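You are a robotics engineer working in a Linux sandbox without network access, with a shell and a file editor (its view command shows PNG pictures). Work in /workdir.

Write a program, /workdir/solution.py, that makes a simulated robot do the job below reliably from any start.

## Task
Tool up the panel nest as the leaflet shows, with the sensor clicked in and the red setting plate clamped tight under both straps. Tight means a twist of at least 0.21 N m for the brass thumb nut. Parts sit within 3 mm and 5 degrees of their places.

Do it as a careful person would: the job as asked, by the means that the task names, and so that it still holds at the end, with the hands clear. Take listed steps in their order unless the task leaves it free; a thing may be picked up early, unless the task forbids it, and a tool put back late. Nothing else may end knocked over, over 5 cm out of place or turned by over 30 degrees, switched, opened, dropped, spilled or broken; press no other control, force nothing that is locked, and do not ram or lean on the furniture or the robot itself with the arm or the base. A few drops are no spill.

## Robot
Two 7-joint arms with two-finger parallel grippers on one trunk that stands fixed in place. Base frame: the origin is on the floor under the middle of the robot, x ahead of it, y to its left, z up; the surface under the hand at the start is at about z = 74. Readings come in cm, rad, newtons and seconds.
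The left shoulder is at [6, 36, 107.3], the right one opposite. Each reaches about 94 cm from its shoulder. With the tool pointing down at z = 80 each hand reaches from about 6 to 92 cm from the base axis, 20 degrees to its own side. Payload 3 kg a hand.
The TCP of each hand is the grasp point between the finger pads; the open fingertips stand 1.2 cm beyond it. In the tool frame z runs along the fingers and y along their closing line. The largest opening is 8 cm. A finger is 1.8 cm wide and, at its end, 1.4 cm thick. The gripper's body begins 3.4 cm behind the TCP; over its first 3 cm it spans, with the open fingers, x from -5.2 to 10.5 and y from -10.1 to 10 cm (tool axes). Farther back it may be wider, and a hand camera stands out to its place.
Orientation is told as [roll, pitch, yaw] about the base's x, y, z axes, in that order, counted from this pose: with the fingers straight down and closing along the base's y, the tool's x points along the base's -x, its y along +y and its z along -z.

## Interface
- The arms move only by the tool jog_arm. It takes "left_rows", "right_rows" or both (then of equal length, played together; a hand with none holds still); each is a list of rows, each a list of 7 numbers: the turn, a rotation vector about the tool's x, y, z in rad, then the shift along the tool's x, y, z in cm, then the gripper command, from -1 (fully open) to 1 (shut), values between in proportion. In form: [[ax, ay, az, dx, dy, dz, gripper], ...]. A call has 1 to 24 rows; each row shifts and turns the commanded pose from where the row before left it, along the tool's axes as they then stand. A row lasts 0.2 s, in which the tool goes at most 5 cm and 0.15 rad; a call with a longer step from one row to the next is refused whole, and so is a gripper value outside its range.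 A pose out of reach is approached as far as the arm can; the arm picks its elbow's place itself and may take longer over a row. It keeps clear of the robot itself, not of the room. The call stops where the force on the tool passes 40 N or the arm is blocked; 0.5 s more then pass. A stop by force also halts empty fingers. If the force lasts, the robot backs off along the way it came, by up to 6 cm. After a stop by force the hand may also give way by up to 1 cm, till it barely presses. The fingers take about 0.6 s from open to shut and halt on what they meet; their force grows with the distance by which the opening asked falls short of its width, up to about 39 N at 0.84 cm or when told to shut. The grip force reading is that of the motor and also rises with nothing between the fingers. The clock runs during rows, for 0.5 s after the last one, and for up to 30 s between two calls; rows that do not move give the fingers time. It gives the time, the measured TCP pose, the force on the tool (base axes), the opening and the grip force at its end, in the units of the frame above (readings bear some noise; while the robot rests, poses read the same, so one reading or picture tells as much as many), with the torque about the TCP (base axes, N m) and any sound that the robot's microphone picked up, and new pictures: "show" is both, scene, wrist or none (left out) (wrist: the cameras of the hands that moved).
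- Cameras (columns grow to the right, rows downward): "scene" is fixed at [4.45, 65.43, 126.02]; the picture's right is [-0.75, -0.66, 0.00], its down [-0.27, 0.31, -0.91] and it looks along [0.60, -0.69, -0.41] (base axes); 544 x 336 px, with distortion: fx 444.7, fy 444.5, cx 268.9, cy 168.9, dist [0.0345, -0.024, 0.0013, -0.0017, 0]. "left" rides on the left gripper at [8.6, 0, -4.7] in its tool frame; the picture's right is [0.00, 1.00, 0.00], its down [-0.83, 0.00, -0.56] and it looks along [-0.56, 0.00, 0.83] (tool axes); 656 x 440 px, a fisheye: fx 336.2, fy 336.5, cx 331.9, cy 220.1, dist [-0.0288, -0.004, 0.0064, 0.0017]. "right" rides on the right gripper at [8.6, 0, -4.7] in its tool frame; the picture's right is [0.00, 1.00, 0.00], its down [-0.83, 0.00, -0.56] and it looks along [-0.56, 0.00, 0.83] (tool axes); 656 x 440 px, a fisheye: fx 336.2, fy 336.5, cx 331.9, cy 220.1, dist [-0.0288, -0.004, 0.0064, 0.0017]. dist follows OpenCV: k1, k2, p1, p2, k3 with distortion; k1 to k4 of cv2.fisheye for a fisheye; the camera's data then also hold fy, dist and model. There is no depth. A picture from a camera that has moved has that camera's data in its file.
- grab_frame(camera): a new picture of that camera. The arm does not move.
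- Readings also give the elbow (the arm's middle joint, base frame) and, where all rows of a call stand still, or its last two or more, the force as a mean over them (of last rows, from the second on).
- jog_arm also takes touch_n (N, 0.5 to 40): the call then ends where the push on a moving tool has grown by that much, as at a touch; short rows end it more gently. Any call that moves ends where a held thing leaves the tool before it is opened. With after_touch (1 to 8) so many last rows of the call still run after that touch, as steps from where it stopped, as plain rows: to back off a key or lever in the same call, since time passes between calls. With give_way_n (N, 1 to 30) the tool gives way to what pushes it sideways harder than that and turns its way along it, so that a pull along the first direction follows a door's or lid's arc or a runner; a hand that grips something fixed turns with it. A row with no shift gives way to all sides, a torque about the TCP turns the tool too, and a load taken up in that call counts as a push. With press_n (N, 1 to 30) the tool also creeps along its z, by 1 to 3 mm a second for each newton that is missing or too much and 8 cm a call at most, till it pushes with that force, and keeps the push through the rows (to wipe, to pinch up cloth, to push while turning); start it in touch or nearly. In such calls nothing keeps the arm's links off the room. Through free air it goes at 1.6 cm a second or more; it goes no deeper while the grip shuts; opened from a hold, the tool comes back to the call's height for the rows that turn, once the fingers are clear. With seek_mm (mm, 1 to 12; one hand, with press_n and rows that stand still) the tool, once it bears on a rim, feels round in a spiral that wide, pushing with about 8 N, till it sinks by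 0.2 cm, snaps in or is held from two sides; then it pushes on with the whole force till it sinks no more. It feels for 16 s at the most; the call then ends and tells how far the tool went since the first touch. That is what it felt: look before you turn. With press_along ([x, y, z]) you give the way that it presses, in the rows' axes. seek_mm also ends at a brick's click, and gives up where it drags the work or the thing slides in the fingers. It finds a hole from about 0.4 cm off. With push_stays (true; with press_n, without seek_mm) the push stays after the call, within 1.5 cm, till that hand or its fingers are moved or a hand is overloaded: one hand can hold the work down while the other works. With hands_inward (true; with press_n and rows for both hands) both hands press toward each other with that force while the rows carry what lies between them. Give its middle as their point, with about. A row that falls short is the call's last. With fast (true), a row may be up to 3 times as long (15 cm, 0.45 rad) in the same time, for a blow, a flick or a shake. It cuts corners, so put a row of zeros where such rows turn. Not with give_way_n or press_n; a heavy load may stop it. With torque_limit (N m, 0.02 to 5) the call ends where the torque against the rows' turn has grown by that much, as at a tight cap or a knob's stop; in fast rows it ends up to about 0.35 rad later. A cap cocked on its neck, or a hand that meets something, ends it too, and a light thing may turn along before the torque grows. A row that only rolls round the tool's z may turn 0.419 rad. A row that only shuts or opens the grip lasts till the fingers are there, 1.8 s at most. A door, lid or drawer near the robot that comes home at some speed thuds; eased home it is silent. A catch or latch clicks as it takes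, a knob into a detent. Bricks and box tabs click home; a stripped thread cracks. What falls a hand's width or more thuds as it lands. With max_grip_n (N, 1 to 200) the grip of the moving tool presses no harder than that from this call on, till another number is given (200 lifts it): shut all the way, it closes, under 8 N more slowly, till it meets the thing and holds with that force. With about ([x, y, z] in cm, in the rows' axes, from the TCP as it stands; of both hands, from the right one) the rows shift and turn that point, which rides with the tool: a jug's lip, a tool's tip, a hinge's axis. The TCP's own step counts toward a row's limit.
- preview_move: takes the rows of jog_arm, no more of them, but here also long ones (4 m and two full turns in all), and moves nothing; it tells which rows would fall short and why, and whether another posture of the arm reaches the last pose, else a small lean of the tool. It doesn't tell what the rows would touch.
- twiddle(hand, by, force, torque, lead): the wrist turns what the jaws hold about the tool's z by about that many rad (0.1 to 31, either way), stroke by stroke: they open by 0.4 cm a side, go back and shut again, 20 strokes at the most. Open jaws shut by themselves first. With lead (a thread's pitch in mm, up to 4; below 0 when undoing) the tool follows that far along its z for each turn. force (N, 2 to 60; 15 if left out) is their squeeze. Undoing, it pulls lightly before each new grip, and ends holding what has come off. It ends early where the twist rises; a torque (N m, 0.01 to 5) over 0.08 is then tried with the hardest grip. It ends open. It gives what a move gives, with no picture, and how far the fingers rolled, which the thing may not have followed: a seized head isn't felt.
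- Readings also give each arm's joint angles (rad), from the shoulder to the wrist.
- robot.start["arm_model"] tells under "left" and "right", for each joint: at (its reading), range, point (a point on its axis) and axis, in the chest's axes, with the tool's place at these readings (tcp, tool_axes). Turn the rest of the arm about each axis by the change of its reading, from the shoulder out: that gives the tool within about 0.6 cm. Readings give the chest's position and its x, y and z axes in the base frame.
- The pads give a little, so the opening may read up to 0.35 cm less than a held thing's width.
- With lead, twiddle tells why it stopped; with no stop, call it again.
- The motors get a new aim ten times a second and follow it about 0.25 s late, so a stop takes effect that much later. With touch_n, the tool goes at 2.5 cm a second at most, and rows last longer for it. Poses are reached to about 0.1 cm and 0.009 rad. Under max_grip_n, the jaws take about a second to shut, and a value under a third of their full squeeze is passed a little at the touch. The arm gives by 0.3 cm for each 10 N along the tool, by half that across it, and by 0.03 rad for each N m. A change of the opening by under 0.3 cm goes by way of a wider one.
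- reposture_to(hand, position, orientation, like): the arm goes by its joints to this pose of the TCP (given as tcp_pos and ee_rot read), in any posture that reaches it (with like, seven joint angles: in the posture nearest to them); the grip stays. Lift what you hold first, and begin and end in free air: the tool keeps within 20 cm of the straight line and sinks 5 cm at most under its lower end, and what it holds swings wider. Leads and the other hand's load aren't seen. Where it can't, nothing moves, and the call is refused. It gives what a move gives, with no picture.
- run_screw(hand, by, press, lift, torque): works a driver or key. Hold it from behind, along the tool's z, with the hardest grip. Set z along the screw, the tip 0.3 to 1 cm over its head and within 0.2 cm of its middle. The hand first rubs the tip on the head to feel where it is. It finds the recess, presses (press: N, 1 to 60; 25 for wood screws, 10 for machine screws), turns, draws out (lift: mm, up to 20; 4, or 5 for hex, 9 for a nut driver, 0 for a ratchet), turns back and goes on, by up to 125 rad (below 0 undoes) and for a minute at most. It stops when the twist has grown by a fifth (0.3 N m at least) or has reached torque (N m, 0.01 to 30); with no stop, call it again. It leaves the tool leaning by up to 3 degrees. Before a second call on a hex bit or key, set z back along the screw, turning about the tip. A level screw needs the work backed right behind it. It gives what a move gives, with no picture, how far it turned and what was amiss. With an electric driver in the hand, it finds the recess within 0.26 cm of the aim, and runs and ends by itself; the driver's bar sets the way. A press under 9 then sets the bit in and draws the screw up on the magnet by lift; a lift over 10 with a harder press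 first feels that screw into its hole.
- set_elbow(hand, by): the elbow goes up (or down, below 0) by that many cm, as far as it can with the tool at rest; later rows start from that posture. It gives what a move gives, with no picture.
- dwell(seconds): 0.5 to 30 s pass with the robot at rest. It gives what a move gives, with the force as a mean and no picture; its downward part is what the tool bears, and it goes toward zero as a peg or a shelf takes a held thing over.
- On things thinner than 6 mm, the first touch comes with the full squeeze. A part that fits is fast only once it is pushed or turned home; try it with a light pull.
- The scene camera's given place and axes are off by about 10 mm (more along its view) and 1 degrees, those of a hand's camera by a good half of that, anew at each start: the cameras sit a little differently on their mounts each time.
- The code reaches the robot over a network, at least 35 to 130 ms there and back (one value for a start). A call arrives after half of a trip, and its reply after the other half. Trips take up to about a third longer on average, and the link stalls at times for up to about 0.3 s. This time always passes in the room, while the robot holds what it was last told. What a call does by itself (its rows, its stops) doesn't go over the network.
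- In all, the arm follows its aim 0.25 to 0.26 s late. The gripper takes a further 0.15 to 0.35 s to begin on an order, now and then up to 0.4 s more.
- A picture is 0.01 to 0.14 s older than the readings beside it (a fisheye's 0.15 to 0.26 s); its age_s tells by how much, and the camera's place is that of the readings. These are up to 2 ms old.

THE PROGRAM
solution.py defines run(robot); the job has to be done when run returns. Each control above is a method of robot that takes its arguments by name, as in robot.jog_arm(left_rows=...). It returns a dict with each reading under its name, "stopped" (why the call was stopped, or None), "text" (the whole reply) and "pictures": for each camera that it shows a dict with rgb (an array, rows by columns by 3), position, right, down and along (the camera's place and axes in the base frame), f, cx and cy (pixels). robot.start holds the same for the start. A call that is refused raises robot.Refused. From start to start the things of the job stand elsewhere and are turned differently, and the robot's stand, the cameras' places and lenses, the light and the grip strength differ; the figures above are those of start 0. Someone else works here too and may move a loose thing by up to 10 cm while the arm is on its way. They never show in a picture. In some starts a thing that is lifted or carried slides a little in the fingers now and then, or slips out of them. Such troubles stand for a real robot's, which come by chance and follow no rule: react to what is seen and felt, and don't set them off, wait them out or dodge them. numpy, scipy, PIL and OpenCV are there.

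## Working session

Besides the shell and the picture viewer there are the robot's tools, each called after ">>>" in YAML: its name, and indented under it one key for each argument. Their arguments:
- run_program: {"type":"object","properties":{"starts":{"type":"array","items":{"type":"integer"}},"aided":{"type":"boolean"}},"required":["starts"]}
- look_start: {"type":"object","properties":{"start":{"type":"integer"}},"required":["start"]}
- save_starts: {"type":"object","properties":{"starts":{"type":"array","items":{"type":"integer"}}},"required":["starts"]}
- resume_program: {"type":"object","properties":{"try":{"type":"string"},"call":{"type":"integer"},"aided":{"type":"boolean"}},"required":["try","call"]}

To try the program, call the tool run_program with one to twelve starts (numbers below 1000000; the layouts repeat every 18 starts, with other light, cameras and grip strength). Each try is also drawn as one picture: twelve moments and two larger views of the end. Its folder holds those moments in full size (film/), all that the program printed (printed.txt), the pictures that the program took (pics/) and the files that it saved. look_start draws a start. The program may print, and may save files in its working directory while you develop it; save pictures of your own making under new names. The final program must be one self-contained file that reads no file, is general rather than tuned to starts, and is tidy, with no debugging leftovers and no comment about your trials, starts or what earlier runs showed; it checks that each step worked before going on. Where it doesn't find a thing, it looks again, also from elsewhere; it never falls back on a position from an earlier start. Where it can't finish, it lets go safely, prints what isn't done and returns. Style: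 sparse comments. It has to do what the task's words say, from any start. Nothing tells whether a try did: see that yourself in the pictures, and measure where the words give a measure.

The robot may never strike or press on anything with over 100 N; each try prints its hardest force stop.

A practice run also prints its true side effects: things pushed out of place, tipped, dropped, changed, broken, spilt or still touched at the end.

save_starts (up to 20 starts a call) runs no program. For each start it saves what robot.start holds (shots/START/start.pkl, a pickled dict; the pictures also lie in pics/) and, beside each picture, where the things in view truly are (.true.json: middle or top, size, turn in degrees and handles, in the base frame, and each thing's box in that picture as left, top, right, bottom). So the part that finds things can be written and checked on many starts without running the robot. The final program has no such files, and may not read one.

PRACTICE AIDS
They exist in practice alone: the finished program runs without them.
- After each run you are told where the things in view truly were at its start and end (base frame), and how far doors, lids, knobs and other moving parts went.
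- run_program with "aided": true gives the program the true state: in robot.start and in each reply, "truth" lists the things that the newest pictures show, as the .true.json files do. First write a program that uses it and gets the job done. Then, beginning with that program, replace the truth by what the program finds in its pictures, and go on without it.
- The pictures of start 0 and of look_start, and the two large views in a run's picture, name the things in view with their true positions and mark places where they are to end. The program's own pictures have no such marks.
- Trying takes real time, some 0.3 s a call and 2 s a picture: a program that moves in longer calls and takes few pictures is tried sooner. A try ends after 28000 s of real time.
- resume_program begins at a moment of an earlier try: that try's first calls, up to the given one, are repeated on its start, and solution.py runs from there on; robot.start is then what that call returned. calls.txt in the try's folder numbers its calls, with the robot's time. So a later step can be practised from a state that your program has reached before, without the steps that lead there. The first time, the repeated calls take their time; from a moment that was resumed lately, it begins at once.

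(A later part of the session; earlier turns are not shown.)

>>> run_program:
  starts: [5,6,7,8,16,20,29,31]
  aided: true

```text
start 5: the program ran to its end; ended at 1162 s after 587 calls; force stops 0; side effects: none; picture: runs/012_start5/film.png
truly, at the start (base frame, cm): lifter shoe middle [69.9, 26.1, 75.1], turned -127.0 degrees; corner locator middle [82.9, -2.2, 75.4], turned 25.0 degrees; lifter shoe middle [48.3, 4.8, 75.2], turned 2.0 degrees; corner locator middle [53.6, 18.0, 75.4], turned -84.0 degrees; lifter shoe middle [84.0, 8.7, 75.2], turned -1.0 degrees; corner locator middle [80.9, 1.4, 75.4], turned -171.0 degrees; lifter shoe middle [58.5, -11.7, 75.2], turned 116.0 degrees; corner locator middle [81.6, -11.2, 75.4], turned 111.0 degrees; setting plate middle [74.7, -31.5, 75.7], turned 177.0 degrees; clamp riser middle [59.1, -46.2, 75.1], turned -16.0 degrees; strap clamp middle [71.5, -52.0, 74.5], turned -121.0 degrees; clamp riser middle [58.0, -17.4, 75.1], turned -165.0 degrees; strap clamp middle [91.6, -38.3, 74.5], turned 79.0 degrees; gloss sensor middle [83.3, 27.3, 75.0], turned 63.0 degrees; brass thumb nut middle [59.8, -25.8, 74.9], turned -126.0 degrees; brass thumb nut middle [81.1, -59.9, 74.9], turned 133.0 degrees
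truly, at the end (base frame, cm): lifter shoe middle [72.0, -13.4, 76.0], turned 95.0 degrees; corner locator middle [74.2, -15.7, 76.5], turned -89.0 degrees; lifter shoe middle [72.0, -6.6, 76.0], turned 127.0 degrees; corner locator middle [74.3, -4.2, 76.5], turned 0.0 degrees; lifter shoe middle [68.0, -13.4, 76.0], turned 21.0 degrees; corner locator middle [65.8, -15.7, 76.5], turned -180.0 degrees; lifter shoe middle [68.0, -6.6, 76.0], turned 93.0 degrees; corner locator middle [65.8, -4.2, 76.5], turned 90.0 degrees; setting plate middle [73.9, -24.1, 77.2], turned -151.0 degrees; clamp riser middle [59.1, -46.2, 75.1], turned -16.0 degrees; strap clamp middle [71.5, -52.0, 74.5], turned -121.0 degrees; clamp riser middle [58.0, -17.4, 75.1], turned -165.0 degrees; strap clamp middle [91.6, -38.3, 74.5], turned 79.0 degrees; gloss sensor middle [70.0, -10.0, 76.0], turned 65.0 degrees; brass thumb nut middle [59.8, -25.8, 74.9], turned -126.0 degrees; brass thumb nut middle [81.1, -59.9, 74.9], turned 133.0 degrees
129 CHAOS lifter shoe
132 Setback: the lifter shoe slipped out of the fingers
154 CHAOS lifter shoe
157 Setback: the lifter shoe slipped out of the fingers
302 Setback: the right arm fell short of its aim
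314 Setback: the right arm fell short of its aim
326 Setback: the right arm fell short of its aim
355 CHAOS corner locator
358 Setback: the corner locator slipped out of the fingers
490 CHAOS setting plate
493 Setback: the setting plate slipped out of the fingers
510 Setback: the fingers cannot get at the setting plate
515 Setback: the fingers cannot get at the setting plate
520 Setback: the fingers cannot get at the setting plate
525 Setback: the fingers cannot get at the setting plate
530 Setback: the fingers cannot get at the setting plate
535 Setback: the fingers cannot get at the setting plate
540 Setback: the fingers cannot get at the setting plate
545 Setback: the fingers cannot get at the setting plate
550 Setback: the fingers cannot get at the setting plate
555 Setback: the fingers cannot get at the setting plate
560 Setback: the fingers cannot get at the setting plate
565 Setback: the fingers cannot get at the setting plate
570 Setback: the fingers cannot get at the setting plate
575 Setback: the fingers cannot get at the setting plate
580 Setback: the fingers cannot get at the setting plate
585 Setback: the fingers cannot get at the setting plate
587 Not done: 1 x setting plate not in place; 2 x clamp riser not in place; 2 x strap clamp not in place; 2 x thum

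start 6: the program ran to its end; ended at 653 s after 359 calls; force stops 0; side effects: none; picture: runs/012_start6/film.png
truly, at the start (base frame, cm): lifter shoe middle [75.9, 15.5, 75.2], turned -122.0 degrees; corner locator middle [74.5, 0.2, 75.4], turned 98.0 degrees; lifter shoe middle [50.1, 10.2, 75.2], turned -1.0 degrees; corner locator middle [48.3, 24.7, 75.4], turned -118.0 degrees; lifter shoe middle [41.0, -5.6, 75.2], turned -130.0 degrees; corner locator middle [73.0, -7.3, 75.4], turned 89.0 degrees; lifter shoe middle [68.9, -3.1, 75.2], turned -45.0 degrees; corner locator middle [76.6, 21.1, 75.4], turned -74.0 degrees; setting plate middle [67.6, -30.9, 75.7], turned 1.0 degrees; clamp riser middle [54.5, -33.2, 75.1], turned 141.0 degrees; strap clamp middle [45.4, -19.1, 74.5], turned -107.0 degrees; clamp riser middle [88.7, -33.6, 75.1], turned 151.0 degrees; strap clamp middle [52.7, -42.0, 74.5], turned -23.0 degrees; gloss sensor middle [76.6, 10.9, 75.0], turned 171.0 degrees; brass thumb nut middle [61.8, -50.1, 74.9], turned -89.0 degrees; brass thumb nut middle [86.8, -42.6, 74.9], turned -70.0 degrees
truly, at the end (base frame, cm): lifter shoe middle [62.0, -13.4, 76.0], turned 161.0 degrees; corner locator middle [42.7, -0.6, 75.5], turned 168.0 degrees; lifter shoe middle [58.0, -6.6, 76.0], turned -160.0 degrees; corner locator middle [48.3, 24.7, 75.4], turned -118.0 degrees; lifter shoe middle [58.0, -13.4, 76.0], turned -132.0 degrees; corner locator middle [55.8, -4.2, 76.5], turned 90.0 degrees; lifter shoe middle [62.0, -6.6, 76.0], turned 7.0 degrees; corner locator middle [76.6, 21.1, 75.4], turned -74.0 degrees; setting plate middle [67.6, -30.9, 75.7], turned 1.0 degrees; clamp riser middle [54.5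, -33.2, 75.1], turned 141.0 degrees; strap clamp middle [45.4, -19.1, 74.5], turned -107.0 degrees; clamp riser middle [88.7, -33.6, 75.1], turned 151.0 degrees; strap clamp middle [52.7, -42.0, 74.5], turned -23.0 degrees; gloss sensor middle [60.0, -10.0, 76.0], turned 143.0 degrees; brass thumb nut middle [61.8, -50.1, 74.9], turned -89.0 degrees; brass thumb nut middle [86.8, -42.6, 74.9], turned -70.0 degrees
79 CHAOS lifter shoe
82 Setback: the lifter shoe slipped out of the fingers
157 CHAOS lifter shoe
160 Setback: the lifter shoe slipped out of the fingers
296 CHAOS corner locator
299 Setback: the corner locator slipped out of the fingers
353 Setback: the fingers met something on their way to the corner locator
353 Setback: the corner locator sits badly in the fingers
353 Setback: the corner locator sits badly in the fingers
353 Setback: the corner locator sits badly in the fingers
353 Setback: the corner locator sits badly in the fingers
353 Setback: the corner locator sits badly in the fingers
353 Setback: the corner locator sits badly in the fingers
353 Setback: the corner locator sits badly in the fingers
353 Setback: the corner locator sits badly in the fingers
353 Setback: the corner locator sits badly in the fingers
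353 Setback: the corner locator sits badly in the fingers
353 Setback: the corner locator sits badly in the fingers
353 Setback: the corner locator sits badly in the fingers
353 Setback: the corner locator sits badly in the fingers
353 Setback: the corner locator sits badly in the fingers
353 Setback: the corner locator sits badly in the fingers
353 Setback: the corner locator sits badly in the fingers
353 Setback: the corner locator sits badly in the fingers
353 Setback: the corner locator sits badly in the fingers
353 Setback: the corner locator sits badly in the fingers
353 Setback: the corner locator sits badly in the fingers
353 Setback: the corner locator sits badly in the fingers
353 Setback: the corner locator sits badly in the fingers
353 Setback: the corner locator sits badly in the fingers
353 Setback: the corner locator sits badly in the fingers
353 Setback: the corner locator sits badly in the fingers
353 Setback: the corner locator sits badly in the fingers
353 Setback: the corner locator sits badly in the fingers
353 Setback: the corner locator sits badly in the fingers
353 Setback: the corner locator sits badly in the fingers
359 Not done: 3 x corner locator not in place; 1 x setting plate not in place; 2 x clamp riser not in place; 2 x s

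start 7: the program ran to its end; ended at 1305 s after 669 calls; force stops 0; side effects: none; picture: runs/012_start7/film.png
truly, at the start (base frame, cm): lifter shoe middle [63.9, 9.1, 75.1], turned 10.0 degrees; corner locator middle [74.9, 39.8, 75.4], turned 100.0 degrees; lifter shoe middle [51.3, 11.2, 75.2], turned 162.0 degrees; corner locator middle [82.8, 14.6, 75.4], turned -15.0 degrees; lifter shoe middle [73.4, -0.4, 75.2], turned -103.0 degrees; corner locator middle [49.6, -10.2, 75.4], turned 32.0 degrees; lifter shoe middle [47.5, 18.3, 75.2], turned 165.0 degrees; corner locator middle [50.2, 2.1, 75.4], turned -155.0 degrees; setting plate middle [74.7, -28.1, 75.7], turned 122.0 degrees; clamp riser middle [82.6, -42.9, 75.1], turned -125.0 degrees; strap clamp middle [68.8, -40.8, 74.5], turned 150.0 degrees; clamp riser middle [57.2, -34.8, 75.1], turned 122.0 degrees; strap clamp middle [56.5, -48.6, 74.5], turned -70.0 degrees; gloss sensor middle [78.9, 6.0, 75.0], turned 30.0 degrees; brass thumb nut middle [77.3, -14.5, 74.9], turned -99.0 degrees; brass thumb nut middle [63.0, -27.2, 74.9], turned 129.0 degrees
truly, at the end (base frame, cm): lifter shoe middle [67.0, -1.5, 76.0], turned 11.0 degrees; corner locator middle [60.7, -10.8, 76.6], turned -180.0 degrees; lifter shoe middle [67.0, -8.4, 76.0], turned -115.0 degrees; corner locator middle [60.7, 0.8, 76.5], turned 90.0 degrees; lifter shoe middle [63.0, -1.6, 76.0], turned -97.0 degrees; corner locator middle [69.3, 0.8, 76.5], turned 0.0 degrees; lifter shoe middle [63.0, -8.4, 76.0], turned -144.0 degrees; corner locator middle [69.3, -10.7, 76.5], turned -90.0 degrees; setting plate middle [65.0, -5.1, 78.8], turned 90.0 degrees; clamp riser middle [65.0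, -14.5, 77.1], turned -156.0 degrees; strap clamp middle [67.4, -13.9, 77.0], turned 122.0 degrees; clamp riser middle [65.0, 4.5, 77.1], turned -115.0 degrees; strap clamp middle [56.5, -48.6, 74.5], turned -70.0 degrees; gloss sensor middle [65.0, -5.0, 76.0], turned -167.0 degrees; brass thumb nut middle [77.3, -14.5, 74.9], turned -99.0 degrees; brass thumb nut middle [63.0, -27.2, 74.9], turned 129.0 degrees
54 CHAOS sensor
57 Setback: the sensor slipped out of the fingers
163 CHAOS lifter shoe
166 Setback: the lifter shoe slipped out of the fingers
189 CHAOS lifter shoe
192 Setback: the lifter shoe slipped out of the fingers
558 CHAOS strap clamp
561 Setback: the strap clamp slipped out of the fingers
588 Setback: the fingers cannot get at the strap clamp
592 Setback: the fingers cannot get at the strap clamp
596 Setback: the fingers cannot get at the strap clamp
600 Setback: the fingers cannot get at the strap clamp
604 Setback: the fingers cannot get at the strap clamp
608 Setback: the fingers cannot get at the strap clamp
612 Setback: the fingers cannot get at the strap clamp
616 Setback: the fingers cannot get at the strap clamp
620 Setback: the fingers cannot get at the strap clamp
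624 Setback: the fingers cannot get at the strap clamp
628 Setback: the fingers cannot get at the strap clamp
632 Setback: the fingers cannot get at the strap clamp
636 Setback: the fingers cannot get at the strap clamp
640 Setback: the fingers cannot get at the strap clamp
644 Setback: the fingers cannot get at the strap clamp
648 Setback: the fingers cannot get at the strap clamp
652 Setback: the fingers cannot get at the strap clamp
656 Setback: the fingers cannot get at the strap clamp
660 Setback: the fingers cannot get at the strap clamp
664 Setback: the fingers cannot get at the strap clamp
668 Setback: the fingers cannot get at the strap clamp
669 Not done: 2 x strap clamp not in place; 2 x thumb nut not in place; a thumb nut is not tight

start 8: the program ran to its end; ended at 1669 s after 688 calls; force stops 0; side effects: none; picture: runs/012_start8/film.png
truly, at the start (base frame, cm): lifter shoe middle [54.4, 35.6, 75.2], turned -101.0 degrees; corner locator middle [61.3, 9.6, 75.4], turned 3.0 degrees; lifter shoe middle [71.0, 0.3, 75.2], turned 4.0 degrees; corner locator middle [74.7, 22.3, 75.4], turned -103.0 degrees; lifter shoe middle [60.6, 13.5, 75.2], turned -55.0 degrees; corner locator middle [52.1, 6.9, 75.4], turned -27.0 degrees; lifter shoe middle [49.5, 11.8, 75.2], turned 64.0 degrees; corner locator middle [61.1, 28.2, 75.4], turned -25.0 degrees; setting plate middle [75.5, -61.4, 75.7], turned -154.0 degrees; clamp riser middle [58.0, -40.9, 75.1], turned -161.0 degrees; strap clamp middle [48.2, -24.1, 74.5], turned -54.0 degrees; clamp riser middle [59.8, -51.4, 75.1], turned 149.0 degrees; strap clamp middle [61.7, -27.9, 74.5], turned 51.0 degrees; gloss sensor middle [67.7, 4.4, 75.0], turned 6.0 degrees;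 brass thumb nut middle [63.6, -37.2, 74.9], turned -96.0 degrees; brass thumb nut middle [88.8, -30.3, 74.9], turned 38.0 degrees
truly, at the end (base frame, cm): lifter shoe middle [58.0, -13.4, 76.0], turned 133.0 degrees; corner locator middle [64.3, -15.7, 76.5], turned -90.0 degrees; lifter shoe middle [62.0, -13.4, 76.0], turned 88.0 degrees; corner locator middle [55.7, -15.7, 76.5], turned -180.0 degrees; lifter shoe middle [62.0, -6.6, 76.0], turned -59.0 degrees; corner locator middle [64.2, -4.2, 76.5], turned 0.0 degrees; lifter shoe middle [58.0, -6.6, 76.0], turned 108.0 degrees; corner locator middle [55.7, -4.2, 76.5], turned 90.0 degrees; setting plate middle [59.9, -9.9, 78.8], turned -90.0 degrees; clamp riser middle [60.0, -0.4, 77.1], turned -110.0 degrees; strap clamp middle [60.0, -17.8, 78.6], turned -88.0 degrees; clamp riser middle [60.0, -19.5, 77.1], turned 146.0 degrees; strap clamp middle [60.0, -2.1, 78.6], turned 90.0 degrees; gloss sensor middle [60.0, -10.0, 76.0], turned 42.0 degrees; brass thumb nut middle [60.0, -0.5, 80.0], turned -104.0 degrees; brass thumb nut middle [60.0, -19.5, 80.0], turned 19.0 degrees
57 CHAOS sensor
60 Setback: the sensor slipped out of the fingers
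132 CHAOS lifter shoe
135 Setback: the lifter shoe slipped out of the fingers
365 CHAOS setting plate
368 Setback: the setting plate slipped out of the fingers
447 CHAOS strap clamp
450 Setback: the strap clamp slipped out of the fingers
528 CHAOS thumb nut
531 Setback: the thumb nut slipped out of the fingers
631 CHAOS strap
688 The nest is tooled up and clamped.

start 16: the program ran to its end; ended at 1844 s after 763 calls; force stops 0; side effects: none; picture: runs/012_start16/film.png
truly, at the start (base frame, cm): lifter shoe middle [51.6, 3.9, 75.1], turned 12.0 degrees; corner locator middle [72.3, 2.1, 75.4], turned -75.0 degrees; lifter shoe middle [56.7, 39.5, 75.2], turned -154.0 degrees; corner locator middle [71.3, 20.6, 75.4], turned -117.0 degrees; lifter shoe middle [72.6, 9.5, 75.2], turned 87.0 degrees; corner locator middle [61.8, 23.8, 75.5], turned -16.0 degrees; lifter shoe middle [69.0, -7.3, 75.2], turned 26.0 degrees; corner locator middle [38.6, 14.7, 75.4], turned -80.0 degrees; setting plate middle [59.6, -31.8, 75.7], turned 112.0 degrees; clamp riser middle [48.7, -11.8, 75.1], turned -52.0 degrees; strap clamp middle [77.6, -42.6, 74.5], turned -74.0 degrees; clamp riser middle [67.9, -47.8, 75.1], turned -82.0 degrees; strap clamp middle [54.7, -46.3, 74.5], turned -151.0 degrees; gloss sensor middle [79.7, 8.2, 75.0], turned -158.0 degrees; brass thumb nut middle [69.8, -28.3, 74.9], turned 15.0 degrees; brass thumb nut middle [45.2, -28.5, 74.9], turned -95.0 degrees
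truly, at the end (base frame, cm): lifter shoe middle [58.0, -13.4, 76.0], turned 14.0 degrees; corner locator middle [64.3, -15.8, 76.5], turned -90.0 degrees; lifter shoe middle [58.0, -6.6, 76.0], turned 3.0 degrees; corner locator middle [55.7, -15.8, 76.5], turned 180.0 degrees; lifter shoe middle [62.0, -13.4, 76.0], turned 46.0 degrees; corner locator middle [64.3, -4.2, 76.5], turned 0.0 degrees; lifter shoe middle [62.0, -6.6, 76.0], turned 81.0 degrees; corner locator middle [55.7, -4.2, 76.5], turned 90.0 degrees; setting plate middle [60.0, -10.1, 78.8], turned 90.0 degrees; clamp riser middle [60.0, -0.5, 77.1], turned 53.0 degrees; strap clamp middle [60.0, -2.0, 78.6], turned 90.0 degrees; clamp riser middle [60.0, -19.5, 77.1], turned -5.0 degrees; strap clamp middle [59.9, -18.0, 78.6], turned -89.0 degrees; gloss sensor middle [60.0, -10.0, 76.0], turned 176.0 degrees; brass thumb nut middle [60.0, -0.5, 80.0], turned -14.0 degrees; brass thumb nut middle [60.0, -19.5, 80.0], turned -123.0 degrees
81 CHAOS lifter shoe
84 Setback: the lifter shoe slipped out of the fingers
205 CHAOS lifter shoe
208 Setback: the lifter shoe slipped out of the fingers
300 CHAOS corner locator
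303 Setback: the corner locator slipped out of the fingers
493 CHAOS clamp riser
496 Setback: the clamp riser slipped out of the fingers
578 CHAOS strap clamp
581 Setback: the strap clamp slipped out of the fingers
705 CHAOS strap
712 Setback: the right hand touched something
763 The nest is tooled up and clamped.

start 20: the program crashed; ended at 545 s after 310 calls; force stops 0; side effects: none; picture: runs/012_start20/film.png
truly, at the start (base frame, cm): lifter shoe middle [36.6, 27.5, 75.2], turned -23.0 degrees; corner locator middle [72.4, 26.3, 75.4], turned 11.0 degrees; lifter shoe middle [74.8, 34.0, 75.2], turned -38.0 degrees; corner locator middle [72.0, 19.4, 75.4], turned -26.0 degrees; lifter shoe middle [49.0, 6.9, 75.2], turned -12.0 degrees; corner locator middle [51.8, 41.4, 75.4], turned 23.0 degrees; lifter shoe middle [85.0, 29.3, 75.2], turned -101.0 degrees; corner locator middle [71.3, 11.7, 75.4], turned 132.0 degrees; setting plate middle [68.7, -24.6, 75.7], turned -95.0 degrees; clamp riser middle [50.4, 12.3, 75.1], turned 166.0 degrees; strap clamp middle [70.7, -49.5, 74.5], turned -147.0 degrees; clamp riser middle [47.1, -27.1, 75.1], turned 62.0 degrees; strap clamp middle [58.0, -30.3, 74.5], turned -19.0 degrees; gloss sensor middle [41.5, 32.2, 75.0], turned 116.0 degrees; brass thumb nut middle [71.1, -14.7, 74.9], turned 177.0 degrees; brass thumb nut middle [48.2, -21.5, 74.9], turned 113.0 degrees
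truly, at the end (base frame, cm): lifter shoe middle [58.0, 3.4, 76.0], turned -26.0 degrees; corner locator middle [64.2, -5.7, 76.5], turned -90.0 degrees; lifter shoe middle [62.0, -3.4, 76.0], turned -47.0 degrees; corner locator middle [64.3, 5.8, 76.5], turned 0.0 degrees; lifter shoe middle [62.0, 3.4, 76.0], turned -54.0 degrees; corner locator middle [55.7, -5.7, 76.5], turned -180.0 degrees; lifter shoe middle [58.0, -3.4, 76.0], turned -68.0 degrees; corner locator middle [55.7, 5.8, 76.5], turned 90.0 degrees; setting plate middle [68.7, -24.6, 75.7], turned -95.0 degrees; clamp riser middle [50.4, 12.3, 75.1], turned 166.0 degrees; strap clamp middle [70.7, -49.5, 74.5], turned -147.0 degrees; clamp riser middle [47.1, -27.1, 75.1], turned 62.0 degrees; strap clamp middle [58.0, -30.3, 74.5], turned -19.0 degrees; gloss sensor middle [60.0, 0.0, 76.0], turned 119.0 degrees; brass thumb nut middle [71.1, -14.7, 74.9], turned 177.0 degrees; brass thumb nut middle [48.2, -21.5, 74.9], turned 113.0 degrees
 4)
                         ~~~~~~~~~~^^^^^^^^
  File "solution.py", line 1596, in build
    self.fill(kind)
    ~~~~~~~~~^^^^^^
  File "solution.py", line 1578, in fill
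    self.persist(lambda: self.advance(kind) or not self.bench.wanted, 12 + 5 * len(self.bench.wanted))
    ~~~~~~~~~~~~^^^^^^^^^^^^^^^^^^^^^^^^^^^^^^^^^^^^^^^^^^^^^^^^^^^^^^^^^^^^^^^^^^^^^^^^^^^^^^^^^^^^^^
  File "solution.py", line 1558, in persist
    done = step()
  File "solution.py", line 1578, in <lambda>
    self.persist(lambda: self.advance(kind) or not self.bench.wanted, 12 + 5 * len(self.bench.wanted))
                         ~~~~~~~~~~~~^^^^^^
  File "solution.py", line 1502, in advance
    views = self.inspect(middle, earlier=views)
  File "solution.py", line 1761, in g
    r = f(self, *a, **k); t = _tm.process_time() - t
  File "solution.py", line 1213, in inspect
    self.bench.update(views, point, (span, span))
    ~~~~~~~~~~~~~~~~~^^^^^^^^^^^^^^^^^^^^^^^^^^^^
  File "solution.py", line 781, in update
    fit = self.identify(kinds, spot, self.best_views(views, spot))
  File "solution.py", line 731, in identify
    fit = max(fit, recognise([fit.kind], *scene, leaning=True) or fit, key=lambda fit: fit.score)
                   ~~~~~~~~~^^^^^^^^^^^^^^^^^^^^^^^^^^^^^^^^^^
  File "solution.py", line 613, in recognise
    fits += [refine(guess, views, others, np.array([4, 3, 2, 1.5, 1, 1, 0.7]) * max(0.1, 0.03 * kind.radius))
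             ~~~~~~^^^^^^^^^^^^^^^^^^^^^^^^^^^^^^^^^^^^^^^^^^^^^^^^^^^^^^^^^^^^^^^^^^^^^^^^^^^^^^^^^^^^^^^^^^
  File "solution.py", line 553, in refine
    found = [seek_edges(thing, view, others, reach) for view in views]
             ~~~~~~~~~~^^^^^^^^^^^^^^^^^^^^^^^^^^^^
  File "solution.py", line 529, in seek_edges
    points, sorts, pixels, normals = contour(thing, view, others)
                                     ~~~~~~~^^^^^^^^^^^^^^^^^^^^^
  File "solution.py", line 513, in contour
    shown = sample(view.free, pixels, cv2.INTER_NEAREST) > 0
            ~~~~~~^^^^^^^^^^^^^^^^^^^^^^^^^^^^^^^^^^^^^^
  File "solution.py", line 404, in sample
    return sample(image, pixels[None], method)[0]
           ~~~~~~^^^^^^^^^^^^^^^^^^^^^^^^^^^^^
  File "solution.py", line 405, in sample
    return cv2.remap(image, pixels[..., 0], pixels[..., 1], method)
           ~~~~~~~~~^^^^^^^^^^^^^^^^^^^^^^^^^^^^^^^^^^^^^^^^^^^^^^^
cv2.error: OpenCV(4.12.0) /io/opencv/modules/imgproc/src/imgwarp.cpp:1703: error: (-215:Assertion failed) !_map1.empty() in function 'remap'

start 29: the program ran to its end; ended at 2141 s after 897 calls; force stops 0; side effects: none; picture: runs/012_start29/film.png
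truly, at the start (base frame, cm): lifter shoe middle [55.5, 36.2, 75.2], turned 33.0 degrees; corner locator middle [61.9, 18.0, 74.8], turned -70.0 degrees; lifter shoe middle [87.7, 38.9, 75.2], turned -29.0 degrees; corner locator middle [49.7, 15.3, 75.4], turned 92.0 degrees; lifter shoe middle [80.3, 7.8, 75.2], turned -174.0 degrees; corner locator middle [80.0, -0.5, 75.4], turned 32.0 degrees; lifter shoe middle [58.9, -9.6, 75.2], turned -39.0 degrees; corner locator middle [84.9, -4.2, 75.4], turned 143.0 degrees; setting plate middle [80.2, -25.3, 75.7], turned -174.0 degrees; clamp riser middle [57.2, -4.1, 75.1], turned 107.0 degrees; strap clamp middle [74.2, -36.0, 74.5], turned 30.0 degrees; clamp riser middle [59.2, -18.4, 75.1], turned -37.0 degrees; strap clamp middle [64.8, -46.7, 74.5], turned 11.0 degrees; gloss sensor middle [83.8, 26.9, 75.0], turned 114.0 degrees; brass thumb nut middle [60.4, -35.9, 74.9], turned -19.0 degrees; brass thumb nut middle [92.2, -33.5, 74.9], turned -66.0 degrees
truly, at the end (base frame, cm): lifter shoe middle [72.0, -1.6, 76.0], turned 92.0 degrees; corner locator middle [74.3, -10.7, 76.5], turned -90.0 degrees; lifter shoe middle [68.0, -8.4, 76.0], turned -161.0 degrees; corner locator middle [53.3, -7.0, 74.8], turned 44.0 degrees; lifter shoe middle [72.0, -8.3, 76.0], turned 103.0 degrees; corner locator middle [74.3, 0.8, 76.5], turned 0.0 degrees; lifter shoe middle [68.0, -1.6, 76.0], turned -123.0 degrees; corner locator middle [65.7, -10.7, 76.5], turned -180.0 degrees; setting plate middle [70.0, -5.0, 78.8], turned -90.0 degrees; clamp riser middle [70.0, 4.6, 77.1], turned 4.0 degrees; strap clamp middle [70.0, 2.9, 78.6], turned 90.0 degrees; clamp riser middle [70.0, -14.5, 77.1], turned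 -36.0 degrees; strap clamp middle [69.9, -12.9, 78.6], turned -89.0 degrees; gloss sensor middle [70.0, -5.0, 76.0], turned 118.0 degrees; brass thumb nut middle [70.0, 4.5, 80.0], turned -30.0 degrees; brass thumb nut middle [70.0, -14.5, 80.0], turned -98.0 degrees
73 Setback: the lifter shoe is no longer where it was
95 Setback: the lifter shoe slipped out of the fingers
114 CHAOS lifter shoe
117 Setback: the lifter shoe slipped out of the fingers
190 CHAOS lifter shoe
193 Setback: the lifter shoe slipped out of the fingers
469 CHAOS corner locator
472 Setback: the corner locator slipped out of the fingers
548 CHAOS setting plate
551 Setback: the setting plate slipped out of the fingers
730 CHAOS thumb nut
733 Setback: the thumb nut slipped out of the fingers
832 CHAOS strap
841 Setback: the right hand touched something
897 The nest is tooled up and clamped.

start 31: the program ran to its end; ended at 2018 s after 837 calls; force stops 0; side effects: none; picture: runs/012_start31/film.png
truly, at the start (base frame, cm): lifter shoe middle [51.0, 26.9, 75.2], turned 132.0 degrees; corner locator middle [75.0, 45.6, 75.7], turned 80.0 degrees; lifter shoe middle [60.1, 30.0, 75.2], turned 103.0 degrees; corner locator middle [51.3, 46.9, 75.4], turned 77.0 degrees; lifter shoe middle [78.6, 38.3, 75.1], turned -173.0 degrees; corner locator middle [80.1, 30.3, 75.4], turned 10.0 degrees; lifter shoe middle [89.7, 31.5, 75.2], turned -87.0 degrees; corner locator middle [79.7, 16.4, 75.4], turned -88.0 degrees; setting plate middle [75.1, -12.6, 75.7], turned 62.0 degrees; clamp riser middle [56.1, -28.4, 75.1], turned 180.0 degrees; strap clamp middle [90.1, -24.1, 74.5], turned -124.0 degrees; clamp riser middle [55.1, -11.6, 75.1], turned 124.0 degrees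; strap clamp middle [54.7, -37.3, 74.5], turned 17.0 degrees; gloss sensor middle [80.2, 7.3, 75.0], turned -164.0 degrees; brass thumb nut middle [67.3, -47.8, 74.9], turned 132.0 degrees; brass thumb nut middle [84.1, -32.6, 74.9], turned 172.0 degrees
truly, at the end (base frame, cm): lifter shoe middle [63.0, 1.6, 76.0], turned 134.0 degrees; corner locator middle [60.7, -0.7, 76.5], turned -180.0 degrees; lifter shoe middle [67.0, 8.4, 76.0], turned 20.0 degrees; corner locator middle [60.7, 10.8, 76.5], turned 90.0 degrees; lifter shoe middle [67.0, 1.6, 76.0], turned -156.0 degrees; corner locator middle [69.2, 10.8, 76.5], turned 0.0 degrees; lifter shoe middle [63.0, 8.5, 76.0], turned -56.0 degrees; corner locator middle [69.3, -0.7, 76.5], turned -90.0 degrees; setting plate middle [64.9, 5.1, 78.8], turned 90.0 degrees; clamp riser middle [65.0, -4.5, 77.1], turned 177.0 degrees; strap clamp middle [65.0, -2.9, 78.6], turned -89.0 degrees; clamp riser middle [65.0, 14.5, 77.1], turned -161.0 degrees; strap clamp middle [65.0, 12.9, 78.6], turned 90.0 degrees; gloss sensor middle [65.0, 5.0, 76.0], turned -170.0 degrees; brass thumb nut middle [65.0, -4.5, 80.0], turned 101.0 degrees; brass thumb nut middle [65.0, 14.5, 80.0], turned 151.0 degrees
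82 CHAOS lifter shoe
85 Setback: the lifter shoe slipped out of the fingers
124 CHAOS lifter shoe
127 Setback: the lifter shoe slipped out of the fingers
362 CHAOS corner locator
365 Setback: the corner locator slipped out of the fingers
480 Setback: the setting plate is no longer where it was
489 Setback: the setting plate is no longer where it was
673 CHAOS thumb nut
676 Setback: the thumb nut slipped out of the fingers
794 CHAOS strap
804 Setback: the right hand touched something
830 Setback: the right hand touched something
837 The nest is tooled up and clamped.
```

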